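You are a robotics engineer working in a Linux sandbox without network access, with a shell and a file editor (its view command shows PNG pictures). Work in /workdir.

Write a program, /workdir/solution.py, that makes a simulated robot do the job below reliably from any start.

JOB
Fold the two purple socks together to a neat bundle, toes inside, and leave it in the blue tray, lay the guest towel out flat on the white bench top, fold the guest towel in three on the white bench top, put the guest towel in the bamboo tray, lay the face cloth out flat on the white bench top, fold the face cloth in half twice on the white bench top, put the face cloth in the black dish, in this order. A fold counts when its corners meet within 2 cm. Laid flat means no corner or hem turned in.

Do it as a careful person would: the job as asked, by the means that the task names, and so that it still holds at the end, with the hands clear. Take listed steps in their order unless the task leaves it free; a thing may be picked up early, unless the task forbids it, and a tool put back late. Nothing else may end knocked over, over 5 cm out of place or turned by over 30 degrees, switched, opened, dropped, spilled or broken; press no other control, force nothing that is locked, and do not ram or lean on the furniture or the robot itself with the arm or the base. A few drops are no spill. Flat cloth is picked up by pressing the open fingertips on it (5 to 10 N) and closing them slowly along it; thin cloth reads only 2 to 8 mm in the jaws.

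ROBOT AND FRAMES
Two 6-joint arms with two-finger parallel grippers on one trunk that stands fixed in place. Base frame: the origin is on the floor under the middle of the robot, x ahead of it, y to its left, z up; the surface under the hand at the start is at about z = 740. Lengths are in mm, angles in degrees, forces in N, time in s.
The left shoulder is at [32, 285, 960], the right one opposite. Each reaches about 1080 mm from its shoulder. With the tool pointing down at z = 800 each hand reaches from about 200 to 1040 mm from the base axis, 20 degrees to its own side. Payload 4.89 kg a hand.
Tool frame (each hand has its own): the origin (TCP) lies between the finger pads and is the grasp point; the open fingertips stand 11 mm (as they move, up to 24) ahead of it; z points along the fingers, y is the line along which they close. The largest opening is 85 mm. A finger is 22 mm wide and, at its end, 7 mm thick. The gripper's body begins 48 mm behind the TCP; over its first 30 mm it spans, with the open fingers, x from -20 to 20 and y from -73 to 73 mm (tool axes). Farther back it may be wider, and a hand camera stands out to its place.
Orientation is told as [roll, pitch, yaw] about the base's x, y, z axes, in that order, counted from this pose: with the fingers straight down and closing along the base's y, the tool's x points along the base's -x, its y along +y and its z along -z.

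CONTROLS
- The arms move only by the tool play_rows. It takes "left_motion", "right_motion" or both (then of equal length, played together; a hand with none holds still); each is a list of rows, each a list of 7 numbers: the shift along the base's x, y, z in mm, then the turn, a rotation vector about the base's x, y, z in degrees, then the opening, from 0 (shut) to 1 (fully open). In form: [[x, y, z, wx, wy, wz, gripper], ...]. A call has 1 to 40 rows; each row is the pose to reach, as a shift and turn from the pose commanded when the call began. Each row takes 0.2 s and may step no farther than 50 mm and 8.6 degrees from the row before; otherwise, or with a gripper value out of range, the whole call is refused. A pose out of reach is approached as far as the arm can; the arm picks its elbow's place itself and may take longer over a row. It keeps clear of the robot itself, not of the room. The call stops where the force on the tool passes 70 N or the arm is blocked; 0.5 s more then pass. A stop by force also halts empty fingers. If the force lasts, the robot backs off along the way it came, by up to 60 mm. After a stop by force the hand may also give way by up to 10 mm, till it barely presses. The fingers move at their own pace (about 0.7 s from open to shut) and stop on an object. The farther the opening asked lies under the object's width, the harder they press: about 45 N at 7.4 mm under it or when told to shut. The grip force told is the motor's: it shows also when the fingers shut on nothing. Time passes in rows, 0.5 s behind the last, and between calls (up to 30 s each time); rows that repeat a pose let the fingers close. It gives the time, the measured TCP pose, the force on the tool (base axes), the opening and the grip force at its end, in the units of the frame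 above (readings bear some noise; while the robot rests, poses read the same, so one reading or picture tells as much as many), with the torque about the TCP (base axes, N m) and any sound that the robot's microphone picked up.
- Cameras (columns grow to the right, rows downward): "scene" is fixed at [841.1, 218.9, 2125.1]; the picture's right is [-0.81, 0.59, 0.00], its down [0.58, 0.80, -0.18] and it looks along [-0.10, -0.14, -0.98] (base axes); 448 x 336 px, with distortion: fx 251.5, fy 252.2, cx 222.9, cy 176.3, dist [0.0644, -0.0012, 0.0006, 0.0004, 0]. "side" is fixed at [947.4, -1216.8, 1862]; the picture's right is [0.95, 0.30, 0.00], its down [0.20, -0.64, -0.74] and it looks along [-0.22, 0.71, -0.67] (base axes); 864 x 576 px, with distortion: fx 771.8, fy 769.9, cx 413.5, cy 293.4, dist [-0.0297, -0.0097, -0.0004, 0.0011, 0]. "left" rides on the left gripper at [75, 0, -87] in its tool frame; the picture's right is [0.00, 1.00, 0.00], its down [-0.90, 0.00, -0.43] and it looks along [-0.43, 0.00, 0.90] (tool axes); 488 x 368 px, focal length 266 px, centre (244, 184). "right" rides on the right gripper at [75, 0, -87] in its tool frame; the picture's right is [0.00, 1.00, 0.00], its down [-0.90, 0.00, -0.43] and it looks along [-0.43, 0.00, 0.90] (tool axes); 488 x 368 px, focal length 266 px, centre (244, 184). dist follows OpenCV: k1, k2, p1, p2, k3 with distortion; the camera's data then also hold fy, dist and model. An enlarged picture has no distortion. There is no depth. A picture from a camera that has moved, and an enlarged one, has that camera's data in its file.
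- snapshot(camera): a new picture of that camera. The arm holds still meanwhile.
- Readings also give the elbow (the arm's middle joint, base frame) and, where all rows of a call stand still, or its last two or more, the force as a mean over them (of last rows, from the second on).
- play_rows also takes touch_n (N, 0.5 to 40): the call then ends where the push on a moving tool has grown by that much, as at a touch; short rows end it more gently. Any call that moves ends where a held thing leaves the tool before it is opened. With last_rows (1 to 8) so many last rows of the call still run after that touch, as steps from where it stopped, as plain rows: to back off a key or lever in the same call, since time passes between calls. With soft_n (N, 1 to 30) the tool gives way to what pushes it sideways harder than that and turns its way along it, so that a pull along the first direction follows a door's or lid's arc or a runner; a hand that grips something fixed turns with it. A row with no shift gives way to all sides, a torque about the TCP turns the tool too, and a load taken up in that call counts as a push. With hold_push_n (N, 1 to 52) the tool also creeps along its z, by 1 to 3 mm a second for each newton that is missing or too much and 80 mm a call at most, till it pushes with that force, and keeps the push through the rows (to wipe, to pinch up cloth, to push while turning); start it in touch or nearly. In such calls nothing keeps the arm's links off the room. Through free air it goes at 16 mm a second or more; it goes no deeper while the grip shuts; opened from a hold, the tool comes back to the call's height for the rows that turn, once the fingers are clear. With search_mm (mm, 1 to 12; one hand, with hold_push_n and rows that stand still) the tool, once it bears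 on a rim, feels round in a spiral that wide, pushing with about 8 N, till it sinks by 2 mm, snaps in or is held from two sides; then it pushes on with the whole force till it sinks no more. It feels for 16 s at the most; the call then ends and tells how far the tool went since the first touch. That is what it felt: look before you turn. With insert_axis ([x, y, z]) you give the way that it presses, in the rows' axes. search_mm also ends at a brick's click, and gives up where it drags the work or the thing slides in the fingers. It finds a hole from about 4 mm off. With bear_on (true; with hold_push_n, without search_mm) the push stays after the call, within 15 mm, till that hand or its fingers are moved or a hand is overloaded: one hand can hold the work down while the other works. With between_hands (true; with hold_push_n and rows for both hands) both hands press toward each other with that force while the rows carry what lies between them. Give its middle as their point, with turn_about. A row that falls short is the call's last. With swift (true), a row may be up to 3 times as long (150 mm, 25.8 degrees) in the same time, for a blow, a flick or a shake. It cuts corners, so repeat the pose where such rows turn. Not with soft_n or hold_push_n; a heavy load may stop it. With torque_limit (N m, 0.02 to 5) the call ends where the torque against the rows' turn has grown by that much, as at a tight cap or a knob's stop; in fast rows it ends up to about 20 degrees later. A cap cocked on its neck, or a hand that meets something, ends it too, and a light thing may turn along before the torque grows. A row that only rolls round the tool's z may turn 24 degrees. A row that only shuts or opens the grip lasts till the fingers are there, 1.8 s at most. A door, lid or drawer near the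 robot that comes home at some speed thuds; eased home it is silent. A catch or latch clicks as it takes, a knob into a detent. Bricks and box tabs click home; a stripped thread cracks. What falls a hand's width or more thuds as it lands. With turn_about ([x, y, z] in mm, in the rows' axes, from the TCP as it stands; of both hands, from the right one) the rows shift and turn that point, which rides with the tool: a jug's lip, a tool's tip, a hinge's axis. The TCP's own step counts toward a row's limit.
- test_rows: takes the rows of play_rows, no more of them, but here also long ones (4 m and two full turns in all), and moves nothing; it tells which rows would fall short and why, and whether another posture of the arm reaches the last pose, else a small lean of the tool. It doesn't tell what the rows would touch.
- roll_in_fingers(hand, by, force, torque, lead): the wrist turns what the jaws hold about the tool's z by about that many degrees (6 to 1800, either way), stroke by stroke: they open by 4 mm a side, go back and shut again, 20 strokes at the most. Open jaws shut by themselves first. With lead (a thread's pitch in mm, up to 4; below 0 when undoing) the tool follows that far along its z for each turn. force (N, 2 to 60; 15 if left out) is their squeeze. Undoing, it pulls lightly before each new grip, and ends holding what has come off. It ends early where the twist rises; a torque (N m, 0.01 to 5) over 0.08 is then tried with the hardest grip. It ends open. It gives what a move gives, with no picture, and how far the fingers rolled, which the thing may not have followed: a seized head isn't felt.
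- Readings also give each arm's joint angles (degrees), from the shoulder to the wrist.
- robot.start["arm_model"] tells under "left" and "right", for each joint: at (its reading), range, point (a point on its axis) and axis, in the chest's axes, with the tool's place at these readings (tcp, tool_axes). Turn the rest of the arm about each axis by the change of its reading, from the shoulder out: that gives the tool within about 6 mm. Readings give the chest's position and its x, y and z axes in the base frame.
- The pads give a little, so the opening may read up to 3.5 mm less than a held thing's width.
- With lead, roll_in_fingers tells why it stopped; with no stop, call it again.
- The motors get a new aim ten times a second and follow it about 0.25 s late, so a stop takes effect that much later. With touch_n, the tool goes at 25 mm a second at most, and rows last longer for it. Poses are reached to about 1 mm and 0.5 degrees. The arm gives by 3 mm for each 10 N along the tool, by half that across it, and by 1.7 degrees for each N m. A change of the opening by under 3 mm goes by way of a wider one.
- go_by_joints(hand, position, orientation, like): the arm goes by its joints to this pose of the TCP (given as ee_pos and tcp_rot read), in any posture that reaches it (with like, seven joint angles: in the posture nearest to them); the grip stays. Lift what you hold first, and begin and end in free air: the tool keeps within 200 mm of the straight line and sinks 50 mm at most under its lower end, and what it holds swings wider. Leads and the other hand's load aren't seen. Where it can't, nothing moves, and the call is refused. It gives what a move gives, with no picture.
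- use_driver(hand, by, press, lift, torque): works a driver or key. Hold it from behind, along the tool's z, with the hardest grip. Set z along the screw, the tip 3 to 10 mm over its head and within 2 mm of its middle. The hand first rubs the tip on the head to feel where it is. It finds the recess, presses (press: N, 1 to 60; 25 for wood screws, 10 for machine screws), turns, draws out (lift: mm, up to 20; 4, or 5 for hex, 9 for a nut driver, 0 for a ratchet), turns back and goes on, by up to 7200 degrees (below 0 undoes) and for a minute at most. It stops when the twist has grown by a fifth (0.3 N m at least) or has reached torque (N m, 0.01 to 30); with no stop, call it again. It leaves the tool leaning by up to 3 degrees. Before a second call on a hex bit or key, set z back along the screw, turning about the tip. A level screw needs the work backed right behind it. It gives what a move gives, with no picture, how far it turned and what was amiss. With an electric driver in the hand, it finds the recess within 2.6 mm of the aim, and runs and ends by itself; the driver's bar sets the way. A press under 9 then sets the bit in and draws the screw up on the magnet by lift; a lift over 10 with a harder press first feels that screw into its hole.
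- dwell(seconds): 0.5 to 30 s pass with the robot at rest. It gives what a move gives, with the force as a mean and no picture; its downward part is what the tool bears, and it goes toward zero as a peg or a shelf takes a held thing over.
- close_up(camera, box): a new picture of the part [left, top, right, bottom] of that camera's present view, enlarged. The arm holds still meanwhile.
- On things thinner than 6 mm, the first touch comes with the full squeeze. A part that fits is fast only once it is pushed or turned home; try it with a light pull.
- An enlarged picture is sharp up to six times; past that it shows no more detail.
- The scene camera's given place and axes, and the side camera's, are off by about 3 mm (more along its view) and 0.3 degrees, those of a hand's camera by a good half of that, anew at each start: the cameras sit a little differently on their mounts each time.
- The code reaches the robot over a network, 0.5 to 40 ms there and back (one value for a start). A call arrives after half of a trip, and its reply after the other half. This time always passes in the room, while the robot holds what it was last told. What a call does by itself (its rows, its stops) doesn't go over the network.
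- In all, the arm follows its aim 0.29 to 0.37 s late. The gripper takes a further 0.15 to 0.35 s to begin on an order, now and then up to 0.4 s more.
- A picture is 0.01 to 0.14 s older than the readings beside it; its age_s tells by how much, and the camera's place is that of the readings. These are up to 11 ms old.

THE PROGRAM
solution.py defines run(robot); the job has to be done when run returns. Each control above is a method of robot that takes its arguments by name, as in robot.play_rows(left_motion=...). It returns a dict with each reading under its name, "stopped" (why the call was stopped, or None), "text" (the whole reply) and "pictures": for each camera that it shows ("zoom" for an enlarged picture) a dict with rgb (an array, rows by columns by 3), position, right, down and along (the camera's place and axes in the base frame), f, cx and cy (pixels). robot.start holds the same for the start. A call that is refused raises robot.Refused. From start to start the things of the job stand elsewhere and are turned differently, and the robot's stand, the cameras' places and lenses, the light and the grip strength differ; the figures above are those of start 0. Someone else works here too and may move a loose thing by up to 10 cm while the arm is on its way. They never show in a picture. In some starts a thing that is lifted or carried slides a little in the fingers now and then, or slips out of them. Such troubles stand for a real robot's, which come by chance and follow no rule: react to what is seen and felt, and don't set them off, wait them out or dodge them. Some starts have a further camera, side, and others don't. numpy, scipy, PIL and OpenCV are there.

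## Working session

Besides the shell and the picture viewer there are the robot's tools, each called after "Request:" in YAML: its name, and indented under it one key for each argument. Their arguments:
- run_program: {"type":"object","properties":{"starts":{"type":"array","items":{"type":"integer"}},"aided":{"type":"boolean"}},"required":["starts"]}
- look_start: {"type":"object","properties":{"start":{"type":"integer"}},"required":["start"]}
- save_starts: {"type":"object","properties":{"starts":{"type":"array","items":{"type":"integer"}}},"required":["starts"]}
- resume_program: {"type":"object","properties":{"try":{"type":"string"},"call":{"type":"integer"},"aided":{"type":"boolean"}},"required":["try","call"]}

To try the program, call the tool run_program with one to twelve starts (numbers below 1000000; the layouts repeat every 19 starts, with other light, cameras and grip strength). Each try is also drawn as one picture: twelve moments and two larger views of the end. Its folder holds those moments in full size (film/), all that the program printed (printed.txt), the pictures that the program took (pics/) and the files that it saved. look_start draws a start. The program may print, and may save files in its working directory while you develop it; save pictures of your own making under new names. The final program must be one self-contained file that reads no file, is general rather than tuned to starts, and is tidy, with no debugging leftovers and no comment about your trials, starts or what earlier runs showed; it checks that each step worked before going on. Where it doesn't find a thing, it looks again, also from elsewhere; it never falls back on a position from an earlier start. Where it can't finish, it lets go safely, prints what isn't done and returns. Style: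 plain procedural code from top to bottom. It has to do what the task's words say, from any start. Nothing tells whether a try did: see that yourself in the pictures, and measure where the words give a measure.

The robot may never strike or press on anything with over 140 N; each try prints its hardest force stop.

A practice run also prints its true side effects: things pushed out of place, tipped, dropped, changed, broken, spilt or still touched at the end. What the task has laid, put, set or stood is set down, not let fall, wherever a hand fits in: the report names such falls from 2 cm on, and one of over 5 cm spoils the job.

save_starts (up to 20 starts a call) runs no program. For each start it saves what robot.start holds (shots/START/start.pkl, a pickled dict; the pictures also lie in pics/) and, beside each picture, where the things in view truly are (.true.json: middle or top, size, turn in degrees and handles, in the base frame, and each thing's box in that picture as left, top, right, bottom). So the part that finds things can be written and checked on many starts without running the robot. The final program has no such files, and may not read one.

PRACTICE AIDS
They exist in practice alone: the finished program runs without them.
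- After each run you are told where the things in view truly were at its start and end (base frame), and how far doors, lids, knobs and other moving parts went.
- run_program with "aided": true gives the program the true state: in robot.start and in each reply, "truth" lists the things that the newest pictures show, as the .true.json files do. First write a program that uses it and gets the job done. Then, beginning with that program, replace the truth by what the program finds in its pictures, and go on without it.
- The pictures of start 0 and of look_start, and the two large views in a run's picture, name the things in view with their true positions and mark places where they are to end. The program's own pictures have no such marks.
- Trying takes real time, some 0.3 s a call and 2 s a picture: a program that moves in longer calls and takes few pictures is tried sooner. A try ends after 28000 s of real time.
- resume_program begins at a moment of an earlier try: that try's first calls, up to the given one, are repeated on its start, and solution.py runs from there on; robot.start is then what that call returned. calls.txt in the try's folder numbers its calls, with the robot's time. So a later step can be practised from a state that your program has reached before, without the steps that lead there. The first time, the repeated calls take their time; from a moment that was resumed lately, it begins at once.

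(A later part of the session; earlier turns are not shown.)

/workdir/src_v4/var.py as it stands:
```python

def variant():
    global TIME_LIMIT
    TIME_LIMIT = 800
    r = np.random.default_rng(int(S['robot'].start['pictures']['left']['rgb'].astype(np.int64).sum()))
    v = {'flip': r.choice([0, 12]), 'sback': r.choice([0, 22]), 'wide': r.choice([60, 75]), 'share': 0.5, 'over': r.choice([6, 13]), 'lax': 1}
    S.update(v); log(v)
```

Request:
run_program:
  starts: [0,1,2,3,4,5,7,9,11,13]
  aided: true

```text
start 0: the program ran to its end; ended at 132 s after 69 calls; force stops 0; side effects: none; picture: runs/013_start0/film.png
truly, at the start (base frame, mm): sock tray top [716.0, 524.0, 745.0], turned -87.0 degrees; purple sock middle [669.0, -16.0, 742.0]; purple sock middle [927.0, -29.0, 742.0]; guest towel middle [737.0, -423.0, 777.0]; white bench top top [938.0, 33.0, 740.0], turned -90.0 degrees; bath tray top [941.0, 442.0, 745.0], turned -89.0 degrees; face cloth middle [854.0, -410.0, 767.0]; cloth dish top [708.0, 313.0, 745.0], turned -90.0 degrees; brown laundry basket middle [771.0, -367.0, 772.0], turned -90.0 degrees; black dish middle [708.0, 313.0, 751.0], turned -90.0 degrees
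truly, at the end (base frame, mm): sock tray top [716.0, 524.0, 745.0], turned -87.0 degrees; purple sock middle [712.0, 516.0, 759.0]; purple sock middle [707.0, 513.0, 762.0]; guest towel middle [737.0, -423.0, 777.0]; white bench top top [938.0, 33.0, 740.0], turned -90.0 degrees; bath tray top [941.0, 442.0, 745.0], turned -89.0 degrees; face cloth middle [854.0, -410.0, 767.0]; cloth dish top [708.0, 313.0, 745.0], turned -90.0 degrees; black dish middle [708.0, 313.0, 751.0], turned -90.0 degrees; brown laundry basket middle [771.0, -367.0, 772.0], turned -90.0 degrees; blue tray middle [716.0, 524.0, 756.0], turned -87.0 degrees; bamboo tray middle [941.0, 442.0, 753.0], turned -89.0 degrees; room door lever middle [399.0, 672.0, 1021.0], turned to -0.0 degrees (shut 0.0, open 40.0)
truly, parts that move: room door lever turns from 0 (shut) to 40 (open) degrees: -0 at the start, -0 to -0 on the way, -0 at the end
Done.

start 1: the program ran to its end; ended at 135 s after 72 calls; force stops 0; side effects: none; picture: runs/013_start1/film.png
truly, at the start (base frame, mm): sock tray top [703.0, 524.0, 745.0], turned -86.0 degrees; purple sock middle [668.0, -39.0, 742.0]; purple sock middle [927.0, -12.0, 742.0]; guest towel middle [737.0, -440.0, 777.0]; white bench top top [938.0, 33.0, 740.0], turned -90.0 degrees; bath tray top [949.0, 406.0, 745.0], turned -86.0 degrees; face cloth middle [854.0, -432.0, 767.0]; cloth dish top [708.0, 313.0, 745.0], turned -90.0 degrees; brown laundry basket middle [773.0, -385.0, 772.0], turned -93.0 degrees; black dish middle [708.0, 313.0, 751.0], turned -90.0 degrees
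truly, at the end (base frame, mm): sock tray top [703.0, 524.0, 745.0], turned -86.0 degrees; purple sock middle [710.0, 515.0, 764.0]; purple sock middle [709.0, 516.0, 764.0]; guest towel middle [737.0, -440.0, 777.0]; white bench top top [938.0, 33.0, 740.0], turned -90.0 degrees; bath tray top [949.0, 406.0, 745.0], turned -86.0 degrees; face cloth middle [854.0, -432.0, 767.0]; cloth dish top [708.0, 313.0, 745.0], turned -90.0 degrees; black dish middle [708.0, 313.0, 751.0], turned -90.0 degrees; brown laundry basket middle [773.0, -385.0, 772.0], turned -93.0 degrees; blue tray middle [703.0, 524.0, 756.0], turned -86.0 degrees; bamboo tray middle [949.0, 406.0, 753.0], turned -86.0 degrees; room door lever middle [399.0, 672.0, 1021.0], turned to -0.0 degrees (shut 0.0, open 40.0)
truly, parts that move: room door lever turns from 0 (shut) to 40 (open) degrees: -0 at the start, -0 to -0 on the way, -0 at the end
Done.

start 2: the program ran to its end; ended at 323 s after 120 calls; force stops 0; side effects: none; picture: runs/013_start2/film.png
truly, at the start (base frame, mm): sock tray top [708.0, 523.0, 745.0], turned -92.0 degrees; purple sock middle [928.0, -9.0, 742.0]; purple sock middle [718.0, 14.0, 742.0]; guest towel middle [757.0, -446.0, 777.0]; white bench top top [938.0, 33.0, 740.0], turned -90.0 degrees; bath tray top [935.0, 418.0, 745.0], turned -87.0 degrees; face cloth middle [873.0, -430.0, 767.0]; cloth dish top [708.0, 313.0, 745.0], turned -90.0 degrees; brown laundry basket middle [790.0, -389.0, 772.0], turned -89.0 degrees; black dish middle [708.0, 313.0, 751.0], turned -90.0 degrees
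truly, at the end (base frame, mm): sock tray top [708.0, 523.0, 745.0], turned -92.0 degrees; purple sock middle [892.0, -60.0, 748.0]; purple sock middle [718.0, 14.0, 742.0]; guest towel middle [757.0, -446.0, 777.0]; white bench top top [938.0, 33.0, 740.0], turned -90.0 degrees; bath tray top [935.0, 418.0, 745.0], turned -87.0 degrees; face cloth middle [873.0, -430.0, 767.0]; cloth dish top [708.0, 313.0, 745.0], turned -90.0 degrees; black dish middle [708.0, 313.0, 751.0], turned -90.0 degrees; brown laundry basket middle [790.0, -389.0, 772.0], turned -89.0 degrees; blue tray middle [708.0, 523.0, 756.0], turned -92.0 degrees; bamboo tray middle [935.0, 418.0, 753.0], turned -87.0 degrees
Not done: the socks bundled in the blue tray, the guest towel folded in the bamboo tray, the face cloth folded in the black dish - the socks do not lie on each other

start 3: the program ran to its end; ended at 310 s after 123 calls; force stops 0; side effects: none; picture: runs/013_start3/film.png
truly, at the start (base frame, mm): sock tray top [698.0, 516.0, 745.0], turned -89.0 degrees; purple sock middle [717.0, -13.0, 742.0]; purple sock middle [878.0, -21.0, 743.0]; guest towel middle [808.0, -447.0, 777.0]; white bench top top [938.0, 33.0, 740.0], turned -90.0 degrees; bath tray top [937.0, 427.0, 745.0], turned -87.0 degrees; face cloth middle [925.0, -433.0, 767.0]; cloth dish top [708.0, 313.0, 745.0], turned -90.0 degrees; black dish middle [708.0, 313.0, 751.0], turned -90.0 degrees; brown laundry basket middle [842.0, -391.0, 772.0], turned -90.0 degrees
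truly, at the end (base frame, mm): sock tray top [698.0, 516.0, 745.0], turned -89.0 degrees; purple sock middle [729.0, -31.0, 746.0]; purple sock middle [878.0, -21.0, 742.0]; guest towel middle [808.0, -447.0, 777.0]; white bench top top [938.0, 33.0, 740.0], turned -90.0 degrees; bath tray top [937.0, 427.0, 745.0], turned -87.0 degrees; face cloth middle [925.0, -433.0, 767.0]; cloth dish top [708.0, 313.0, 745.0], turned -90.0 degrees; black dish middle [708.0, 313.0, 751.0], turned -90.0 degrees; brown laundry basket middle [842.0, -391.0, 772.0], turned -90.0 degrees; blue tray middle [698.0, 516.0, 756.0], turned -89.0 degrees; bamboo tray middle [937.0, 427.0, 753.0], turned -87.0 degrees; room door lever middle [399.0, 672.0, 1021.0], turned to -0.0 degrees (shut 0.0, open 40.0)
truly, parts that move: room door lever turns from 0 (shut) to 40 (open) degrees: -0 at the start, -0 to -0 on the way, -0 at the end
Not done: the socks bundled in the blue tray, the guest towel folded in the bamboo tray, the face cloth folded in the black dish - the socks do not lie on each other

start 4: the program ran to its end; ended at 315 s after 114 calls; force stops 0; side effects: none; picture: runs/013_start4/film.png
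truly, at the start (base frame, mm): sock tray top [698.0, 517.0, 745.0], turned -84.0 degrees; purple sock middle [927.0, -27.0, 742.0]; purple sock middle [669.0, 11.0, 742.0]; guest towel middle [751.0, -444.0, 777.0]; white bench top top [938.0, 33.0, 740.0], turned -90.0 degrees; bath tray top [940.0, 401.0, 745.0], turned -88.0 degrees; face cloth middle [867.0, -424.0, 767.0]; cloth dish top [708.0, 313.0, 745.0], turned -90.0 degrees; black dish middle [708.0, 313.0, 751.0], turned -90.0 degrees; brown laundry basket middle [782.0, -386.0, 772.0], turned -87.0 degrees
truly, at the end (base frame, mm): sock tray top [698.0, 517.0, 745.0], turned -84.0 degrees; purple sock middle [927.0, -27.0, 742.0]; purple sock middle [712.0, -23.0, 744.0]; guest towel middle [751.0, -444.0, 777.0]; white bench top top [938.0, 33.0, 740.0], turned -90.0 degrees; bath tray top [940.0, 401.0, 745.0], turned -88.0 degrees; face cloth middle [867.0, -424.0, 767.0]; cloth dish top [708.0, 313.0, 745.0], turned -90.0 degrees; black dish middle [708.0, 313.0, 751.0], turned -90.0 degrees; brown laundry basket middle [782.0, -386.0, 772.0], turned -87.0 degrees; blue tray middle [698.0, 517.0, 756.0], turned -84.0 degrees; bamboo tray middle [940.0, 401.0, 753.0], turned -88.0 degrees; room door lever middle [399.0, 672.0, 1021.0], turned to -0.0 degrees (shut 0.0, open 40.0)
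truly, parts that move: room door lever turns from 0 (shut) to 40 (open) degrees: -0 at the start, -0 to -0 on the way, -0 at the end
Not done: the socks bundled in the blue tray, the guest towel folded in the bamboo tray, the face cloth folded in the black dish - the socks do not lie on each other

start 5: the program ran to its end; ended at 323 s after 111 calls; force stops 0; side effects: none; picture: runs/013_start5/film.png
truly, at the start (base frame, mm): sock tray top [718.0, 524.0, 745.0], turned -89.0 degrees; purple sock middle [928.0, -23.0, 742.0]; purple sock middle [717.0, -5.0, 742.0]; guest towel middle [738.0, -444.0, 777.0]; white bench top top [938.0, 33.0, 740.0], turned -90.0 degrees; bath tray top [933.0, 410.0, 745.0], turned -93.0 degrees; face cloth middle [855.0, -431.0, 767.0]; cloth dish top [708.0, 313.0, 745.0], turned -90.0 degrees; brown laundry basket middle [772.0, -388.0, 772.0], turned -90.0 degrees; black dish middle [708.0, 313.0, 751.0], turned -90.0 degrees
truly, at the end (base frame, mm): sock tray top [718.0, 524.0, 745.0], turned -89.0 degrees; purple sock middle [903.0, -19.0, 747.0]; purple sock middle [717.0, -5.0, 742.0]; guest towel middle [738.0, -444.0, 777.0]; white bench top top [938.0, 33.0, 740.0], turned -90.0 degrees; bath tray top [933.0, 410.0, 745.0], turned -93.0 degrees; face cloth middle [855.0, -431.0, 767.0]; cloth dish top [708.0, 313.0, 745.0], turned -90.0 degrees; black dish middle [708.0, 313.0, 751.0], turned -90.0 degrees; brown laundry basket middle [772.0, -388.0, 772.0], turned -90.0 degrees; blue tray middle [718.0, 524.0, 756.0], turned -89.0 degrees; bamboo tray middle [933.0, 410.0, 753.0], turned -93.0 degrees; room door lever middle [399.0, 672.0, 1021.0], turned to -0.0 degrees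 (shut 0.0, open 40.0)
truly, parts that move: room door lever turns from 0 (shut) to 40 (open) degrees: -0 at the start, -0 to -0 on the way, -0 at the end
Not done: the socks bundled in the blue tray, the guest towel folded in the bamboo tray, the face cloth folded in the black dish - the socks do not lie on each other

start 7: the program ran to its end; ended at 334 s after 113 calls; force stops 0; side effects: none; picture: runs/013_start7/film.png
truly, at the start (base frame, mm): sock tray top [694.0, 521.0, 745.0], turned -85.0 degrees; purple sock middle [880.0, 8.0, 742.0]; purple sock middle [717.0, 1.0, 743.0]; guest towel middle [854.0, -418.0, 777.0]; white bench top top [938.0, 33.0, 740.0], turned -90.0 degrees; bath tray top [950.0, 431.0, 745.0], turned -97.0 degrees; face cloth middle [972.0, -418.0, 767.0]; cloth dish top [708.0, 313.0, 745.0], turned -90.0 degrees; black dish middle [708.0, 313.0, 751.0], turned -90.0 degrees
truly, at the end (base frame, mm): sock tray top [694.0, 521.0, 745.0], turned -85.0 degrees; purple sock middle [880.0, 8.0, 742.0]; purple sock middle [656.0, 30.0, 748.0]; guest towel middle [854.0, -418.0, 777.0]; white bench top top [938.0, 33.0, 740.0], turned -90.0 degrees; bath tray top [950.0, 431.0, 745.0], turned -97.0 degrees; face cloth middle [972.0, -418.0, 767.0]; cloth dish top [708.0, 313.0, 745.0], turned -90.0 degrees; black dish middle [708.0, 313.0, 751.0], turned -90.0 degrees; blue tray middle [694.0, 521.0, 756.0], turned -85.0 degrees; brown laundry basket middle [895.0, -366.0, 772.0], turned -97.0 degrees; bamboo tray middle [950.0, 431.0, 753.0], turned -97.0 degrees; room door lever middle [399.0, 672.0, 1021.0], turned to -0.0 degrees (shut 0.0, open 40.0)
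truly, parts that move: room door lever turns from 0 (shut) to 40 (open) degrees: -0 at the start, -0 to -0 on the way, -0 at the end
Not done: the socks bundled in the blue tray, the guest towel folded in the bamboo tray, the face cloth folded in the black dish - the socks do not lie on each other

start 9: the program ran to its end; ended at 130 s after 68 calls; force stops 0; side effects: none; picture: runs/013_start9/film.png
truly, at the start (base frame, mm): sock tray top [712.0, 520.0, 745.0], turned -84.0 degrees; purple sock middle [718.0, -12.0, 742.0]; purple sock middle [927.0, -12.0, 742.0]; guest towel middle [786.0, -438.0, 777.0]; white bench top top [938.0, 33.0, 740.0], turned -90.0 degrees; bath tray top [945.0, 428.0, 745.0], turned -86.0 degrees; face cloth middle [903.0, -425.0, 767.0]; cloth dish top [708.0, 313.0, 745.0], turned -90.0 degrees; black dish middle [708.0, 313.0, 751.0], turned -90.0 degrees; brown laundry basket middle [821.0, -382.0, 772.0], turned -90.0 degrees
truly, at the end (base frame, mm): sock tray top [712.0, 520.0, 745.0], turned -84.0 degrees; purple sock middle [714.0, 516.0, 762.0]; purple sock middle [714.0, 513.0, 762.0]; guest towel middle [786.0, -438.0, 777.0]; white bench top top [938.0, 33.0, 740.0], turned -90.0 degrees; bath tray top [945.0, 428.0, 745.0], turned -86.0 degrees; face cloth middle [903.0, -425.0, 767.0]; cloth dish top [708.0, 313.0, 745.0], turned -90.0 degrees; black dish middle [708.0, 313.0, 751.0], turned -90.0 degrees; brown laundry basket middle [821.0, -382.0, 772.0], turned -90.0 degrees; blue tray middle [712.0, 520.0, 756.0], turned -84.0 degrees; bamboo tray middle [945.0, 428.0, 753.0], turned -86.0 degrees; room door lever middle [399.0, 672.0, 1021.0], turned to -0.0 degrees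 (shut 0.0, open 40.0)
truly, parts that move: room door lever turns from 0 (shut) to 40 (open) degrees: -0 at the start, -0 to -0 on the way, -0 at the end
Done.

start 11: the program ran to its end; ended at 317 s after 109 calls; force stops 0; side effects: none; picture: runs/013_start11/film.png
truly, at the start (base frame, mm): sock tray top [717.0, 513.0, 745.0], turned -91.0 degrees; purple sock middle [928.0, 5.0, 743.0]; purple sock middle [669.0, -10.0, 742.0]; guest towel middle [772.0, -436.0, 777.0]; white bench top top [938.0, 33.0, 740.0], turned -90.0 degrees; bath tray top [937.0, 405.0, 745.0], turned -86.0 degrees; face cloth middle [889.0, -429.0, 767.0]; cloth dish top [708.0, 313.0, 745.0], turned -90.0 degrees; black dish middle [708.0, 313.0, 751.0], turned -90.0 degrees; brown laundry basket middle [809.0, -382.0, 772.0], turned -93.0 degrees
truly, at the end (base frame, mm): sock tray top [717.0, 513.0, 745.0], turned -91.0 degrees; purple sock middle [913.0, -16.0, 748.0]; purple sock middle [669.0, -10.0, 742.0]; guest towel middle [772.0, -436.0, 777.0]; white bench top top [938.0, 33.0, 740.0], turned -90.0 degrees; bath tray top [937.0, 405.0, 745.0], turned -86.0 degrees; face cloth middle [889.0, -429.0, 767.0]; cloth dish top [708.0, 313.0, 745.0], turned -90.0 degrees; black dish middle [708.0, 313.0, 751.0], turned -90.0 degrees; brown laundry basket middle [809.0, -382.0, 772.0], turned -93.0 degrees; blue tray middle [717.0, 513.0, 756.0], turned -91.0 degrees; bamboo tray middle [937.0, 405.0, 753.0], turned -86.0 degrees; room door lever middle [399.0, 672.0, 1021.0], turned to -0.0 degrees (shut 0.0, open 40.0)
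truly, parts that move: room door lever turns from 0 (shut) to 40 (open) degrees: -0 at the start, -0 to -0 on the way, -0 at the end
Not done: the socks bundled in the blue tray, the guest towel folded in the bamboo tray, the face cloth folded in the black dish - the socks do not lie on each other

start 13: the program ran to its end; ended at 317 s after 116 calls; force stops 0; side effects: none; picture: runs/013_start13/film.png
truly, at the start (base frame, mm): sock tray top [689.0, 521.0, 745.0], turned -87.0 degrees; purple sock middle [717.0, -1.0, 742.0]; purple sock middle [928.0, 8.0, 742.0]; guest towel middle [782.0, -427.0, 777.0]; white bench top top [938.0, 33.0, 740.0], turned -90.0 degrees; bath tray top [931.0, 439.0, 745.0], turned -93.0 degrees; face cloth middle [899.0, -416.0, 767.0]; cloth dish top [708.0, 313.0, 745.0], turned -90.0 degrees; brown laundry basket middle [818.0, -371.0, 772.0], turned -92.0 degrees; black dish middle [708.0, 313.0, 751.0], turned -90.0 degrees; blue tray middle [689.0, 521.0, 756.0], turned -87.0 degrees
truly, at the end (base frame, mm): sock tray top [689.0, 521.0, 745.0], turned -87.0 degrees; purple sock middle [717.0, -1.0, 742.0]; purple sock middle [913.0, 16.0, 748.0]; guest towel middle [782.0, -427.0, 777.0]; white bench top top [938.0, 33.0, 740.0], turned -90.0 degrees; bath tray top [931.0, 439.0, 745.0], turned -93.0 degrees; face cloth middle [899.0, -416.0, 767.0]; cloth dish top [708.0, 313.0, 745.0], turned -90.0 degrees; black dish middle [708.0, 313.0, 751.0], turned -90.0 degrees; brown laundry basket middle [818.0, -371.0, 772.0], turned -92.0 degrees; blue tray middle [689.0, 521.0, 756.0], turned -87.0 degrees; bamboo tray middle [931.0, 439.0, 753.0], turned -93.0 degrees; room door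 lever middle [399.0, 672.0, 1021.0], turned to -0.0 degrees (shut 0.0, open 40.0)
truly, parts that move: room door lever turns from 0 (shut) to 40 (open) degrees: -0 at the start, -0 to -0 on the way, -0 at the end
Not done: the socks bundled in the blue tray, the guest towel folded in the bamboo tray, the face cloth folded in the black dish - the socks do not lie on each other
```

```bash
cd /workdir && wc -l src/*.py && cat src/core.py && cat src/var.py src/var0.py src/dev.py
```

```text
  222 src/core.py
   51 src/core0.py
   36 src/dev.py
   75 src/e1.py
   24 src/e2.py
   33 src/e3.py
   40 src/e4.py
   55 src/e5.py
  249 src/flat.py
   85 src/folds.py
  162 src/grip.py
   45 src/main.py
  328 src/see.py
  217 src/socks.py
    1 src/v5.py
   23 src/var.py
    3 src/var0.py
 1649 total
import time  #D
import cv2
import numpy as np
from scipy.ndimage import gaussian_filter1d, maximum_filter1d
from scipy.spatial.transform import Rotation

HANDS = ('left', 'right')
SIDE = {'left': 1, 'right': -1}
OTHER = {'left': 'right', 'right': 'left'}
MOST_LEAN = 44
TIME_LIMIT = 2400
DOWN = np.diag([-1.0, 1.0, -1.0])
MAP_X, MAP_Y, MAP_SHAPE = 450, -650, (800, 1350)
# Hue range, least saturation and least brightness, after white balance on the bench top.
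COLOURS = {'sock': (255, 325, 0.17, 0.09), 'towel': (150, 200, 0.2, 0.09), 'cloth': (37.5, 60, 0.35, 0.09),
           'blue tray': (203, 235, 0.35, 0.09), 'bamboo tray': (24, 37, 0.5, 0.3), 'basket': (12, 37, 0.22, 0.26)}
SIZES = {'towel': (280, 420), 'cloth': (270, 270)}
# Outer size (along x, along y) and height of the rim.
BOXES = {'basket': (335, 300, 65), 'blue tray': (170, 170, 32), 'bamboo tray': (210, 340, 26), 'black dish': (180, 180, 22)}
TRAYS = {'sock': 'blue tray', 'towel': 'bamboo tray', 'cloth': 'black dish'}
CONTENTS = {'basket': ('towel', 'cloth'), 'blue tray': ('sock',), 'bamboo tray': ('towel',), 'black dish': ('cloth',)}
BENCH = ((590, -620), (1200, -620), (1200, 640), (590, 640))
# A flat sock: the toe at the lower x, the heel at the higher y.
SOCK = np.array([(-191, -65), (-184, -71), (-136, -80), (-30, -19), (22, -19), (159, -80), (193, -10), (30, 72),
                 (-5, 80), (-40, 73), (-180, -7), (-194, -56)], float)
TOE, HEEL, CUFF, FOOT, LEG = (-186, -63), (-5, 41), (176, -45), (-0.868, -0.497), (0.905, -0.425)
S = {}


class Retry(Exception):
    """A step did not work: let go, look again and repeat it."""


def check(good, trouble):
    if not good:
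        raise Retry(trouble)


def time_left():
    return S['reply']['time_s'] < TIME_LIMIT


# ---------------------------------------------------------------- geometry

def vec(*a):
    return np.hstack(a).astype(float)


def unit(v):
    v = np.asarray(v, float)
    return v / max(np.linalg.norm(v), 1e-9)


def norm(v):
    return float(np.linalg.norm(v))


def heading(v):
    return float(np.degrees(np.arctan2(v[1], v[0])))


def toward(angle):
    return np.array([np.cos(np.radians(angle)), np.sin(np.radians(angle))])


def wrap(angle, period=360):
    return (angle + period / 2) % period - period / 2


def perp(v):
    return np.array([-v[1], v[0]])


# ---------------------------------------------------------------- arms
# A pose is [x, y, z, yaw, lean x, lean y, opening in mm]. The lean is the way
# the fingers point off the vertical, in degrees.

def axes(pose):
    lean = Rotation.from_rotvec([pose[5], -pose[4], 0], degrees=True)
    return (lean * Rotation.from_euler('z', pose[3], degrees=True)).as_matrix() @ DOWN


def keep(reply):
    S['reply'] = reply
    if reply.get('truth'): S['truth'] = reply['truth']  #D
    return reply


def here(hand):
    reply = S['reply']
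    turn = Rotation.from_euler('xyz', reply[hand + '_tcp_rot'], degrees=True)
    z = turn.apply([0, 0, -1])
    lean = unit(z[:2]) * np.degrees(np.arccos(np.clip(-z[2], -1, 1)))
    yaw = heading((Rotation.from_rotvec([-lean[1], lean[0], 0], degrees=True) * turn).apply([1, 0, 0]))
    joints = reply[hand + '_joint angles']
    near = SIDE[hand] * (joints[6] - joints[0])
    return vec(reply[hand + '_ee_pos'], near + wrap(yaw - near), lean, S['opening'][hand])


def arm_plane(hand, pose):
    """Heading of the arm's plane, and how far the arm is stretched, at a pose."""
    z = axes(pose)[:, 2]
    wrist = pose[:3] - 242 * z - S['shoulder'][hand]
    angle = heading(wrist) + SIDE[hand] * np.degrees(np.arcsin(134 / max(norm(wrist[:2]), 140)))
    across = vec(perp(toward(angle)), 0)
    wrist = wrist - across * (wrist @ across) - 100 * unit(np.cross(z, across))
    return angle, norm(wrist)


def in_reach(hand, pose, stretch=795):
    """The pose, leaning outward as much as the arm needs to get there; failing that, drawn in."""
    pose = np.array(pose, float)
    outward = unit(pose[:2] - S['shoulder'][hand][:2])
    for _ in range(300):
        if arm_plane(hand, pose)[1] <= stretch:
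            break
        if norm(pose[4:6]) < MOST_LEAN:
            pose[4:6] += outward
        else:
            pose[:2] -= outward
    return pose


def raised(pose, by):
    return pose + vec(0, 0, by, 0, 0, 0, 0)


def play(ways, step=48, **options):
    """Move through waypoints; ways maps each hand to an equally long list of poses."""
    base = {h: here(h) for h in ways}
    last, rows = dict(base), []
    for i in range(len(next(iter(ways.values())))):
        goal = {h: np.array(ways[h][i], float) for h in ways}
        stride = step[i] if isinstance(step, (list, tuple)) else step
        turn = 23 if options.get('swift') else 8
        count = max(int(np.ceil(max(norm(goal[h][:3] - last[h][:3]) / stride,
                                    norm(goal[h][3:6] - last[h][3:6]) / turn, 1))) for h in ways)
        for k in range(1, count + 1):
            rows.append({h: last[h] + (goal[h] - last[h]) * k / count for h in ways})
        last = goal
    while rows:
        motion, part = {h + '_motion': [] for h in ways}, []
        for row in rows[:40]:
            turns = {h: Rotation.from_matrix(axes(row[h]) @ axes(base[h]).T).as_rotvec(degrees=True) for h in ways}
            if part and max(map(norm, turns.values())) > 150:
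                break
            part.append(row)
            for h in ways:
                opening = np.clip(row[h][6] / 85, 0, 1)
                motion[h + '_motion'].append(vec(row[h][:3] - base[h][:3], turns[h], opening).tolist())
        reply = keep(S['robot'].play_rows(**motion, **options))
        base, rows = part[-1], rows[len(part):]
        for h in ways:
            S['opening'][h] = base[h][6]
        if reply['stopped']:
            if not options.get('touch_n') or 'as much as' not in reply['stopped']: log('   STOP', reply['stopped'])  #D
            return False
    return True


def force(hand):
    reply = S['reply']
    return np.array(reply.get(hand + '_mean force', reply[hand + '_wrist_force']), float)


def width(hand):
    return S['reply'][hand + '_width']


def holds(hand):
    return S['opening'][hand] == 0 and width(hand) > 1.2


def carry(ways, step=44):
    """Move, and make sure that the shut hands still hold their cloth."""
    done = play({hand: [in_reach(hand, pose, 803) for pose in way] for hand, way in ways.items()}, step)
    check(done and all(holds(hand) for hand in HANDS if S['opening'][hand] == 0), 'the cloth slipped or the arm was stopped')


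def tip_length(opening):
    return 24 - 57 * (1 - np.sqrt(1 - (opening / 114 - 0.087) ** 2))


def tip_offset(pose):
    """From the TCP to the middle between the fingertips, at the height of their lowest edge."""
    frame = axes(pose)
    offset = frame[:, 2] * tip_length(pose[6])
    offset[2] -= 9 * abs(frame[2, 0]) + (pose[6] / 2 + 5) * abs(frame[2, 1])
    return offset


def tip_pose(xy, z, yaw, lean, opening):
    pose = vec(xy, z, yaw, lean, opening)
    pose[:3] -= tip_offset(pose)
    return pose


def tip_at(hand, xy, height, yaw, lean=(0, 0), opening=0, stretch=800):
    """The pose with the fingertips this high over the bench, leaning outward if the arm needs it."""
    lean, outward = vec(lean), unit(vec(xy) - S['shoulder'][hand][:2])
    pose = tip_pose(xy, S['top'] + height, yaw, lean, opening)
    while arm_plane(hand, pose)[1] > stretch and norm(lean) < MOST_LEAN:
        lean = lean + outward
        pose = tip_pose(xy, S['top'] + height, yaw, lean, opening)
    return pose


def tip_of(hand):
    pose = here(hand)
    return pose[:3] + tip_offset(pose)


def begin(robot):
    S['robot'] = robot
    keep(robot.start)
    S['t0'] = time.time()  #D
    S['opening'] = {h: 0.0 if robot.start[h + '_grasp_force'] > 10 else robot.start[h + '_width'] for h in HANDS}
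    S['shoulder'] = {h: vec(60, 420 * SIDE[h], 960) for h in HANDS}
    S['top'] = 740.0
    S['white'], S['tried'], S['hem passes'] = {}, [], 0



def variant():
    global TIME_LIMIT, do_towel, do_cloth, carry
    import traceback
    TIME_LIMIT = 300
    r = np.random.default_rng(int(S['robot'].start['pictures']['left']['rgb'].astype(np.int64).sum()))
    v = {'over': -5, 'lax': 1, 'most': 15, 'drop': r.choice(['left', 'right', 'both', 'stow', 'stow']), 'at': r.choice([1, 2, 3])}
    S.update(v); log(v)
    do_towel = do_cloth = lambda again: None
    plain = carry
    def carry(ways, step=44):
        where = traceback.extract_stack()[-2].name
        if S['drop'] and where == ('stow_socks' if S['drop'] == 'stow' else 'stack_socks'):
            n = S['at'] if S['drop'] != 'stow' else 1
            plain({h: w[:n] for h, w in ways.items()}, 36)
            if S['drop'] == 'stow' and S['at'] > 1:
                plain({'left': [ways['left'][0] + (ways['left'][1] - ways['left'][0]) * (S['at'] - 1) * 0.3]}, 36)
            hands = {'both': HANDS, 'stow': ('left',)}.get(S['drop'], (S['drop'],))
            play({h: [here(h) + vec(0, 0, 0.1 * k, 0, 0, 0, 30) for k in range(4)] for h in hands})
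            S['drop'] = None
            log('DROPPED')
            raise Retry('test')
        plain(ways, step)

def variant():
    S.update({'over': -5, 'lax': 0, 'most': 15})

def log(*a):
    def f(x):
        if isinstance(x, np.ndarray): return str(np.round(x, 1).tolist())
        if isinstance(x, (float, np.floating)): return f'{x:.1f}'
        if isinstance(x, (list, tuple)): return '[' + ', '.join(map(f, x)) + ']'
        if isinstance(x, dict): return '{' + ', '.join(f'{k}: {f(v)}' for k, v in x.items()) + '}'
        return str(x)
    with open('log.txt', 'a') as o:
        o.write(f"{S['reply']['time_s']:.0f}s/{time.time() - S['t0']:.0f}: " + ' '.join(map(f, a)) + '\n')

def true(name):
    t = S.get('truth', [])
    return [x for x in t if x['name'] == name]

def keep_picture(tag, picture):
    import pickle
    S['n'] = S.get('n', 0) + 1
    name = f"k{S['n']:03d}_{tag}"
    cv2.imwrite(name + '.png', picture['rgb'][..., ::-1])
    import json
    json.dump({'cam': {k: np.asarray(v).tolist() for k, v in picture.items() if k != 'rgb'}, 'truth': S.get('truth'), 't': S['reply']['time_s'],
               'hands': {h: here(h).tolist() for h in HANDS}}, open(name + '.json', 'w'))
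    return picture

def overview(tag, cam='side', lo=(560, -260, 740), hi=(1120, 260, 800)):
    if cam not in S:
        S[cam] = S['robot'].start.get('pictures', {}).get(cam) or S['robot'].snapshot(camera=cam)['pictures'][cam]
    c = S[cam]
    uv = project(c, [[x, y, z] for x in (lo[0], hi[0]) for y in (lo[1], hi[1]) for z in (lo[2], hi[2])])
    H, W = c['rgb'].shape[:2]
    return keep_picture(tag, S['robot'].close_up(camera=cam, box=[int(v) for v in (*np.maximum(uv.min(0), 0), *np.minimum(uv.max(0), [W, H]))])['pictures']['zoom'])

def near_view(tag, p, r=70, cam='side'):
    return overview(tag, cam, (p[0] - r, p[1] - r, 740), (p[0] + r, p[1] + r, 740 + r))
```

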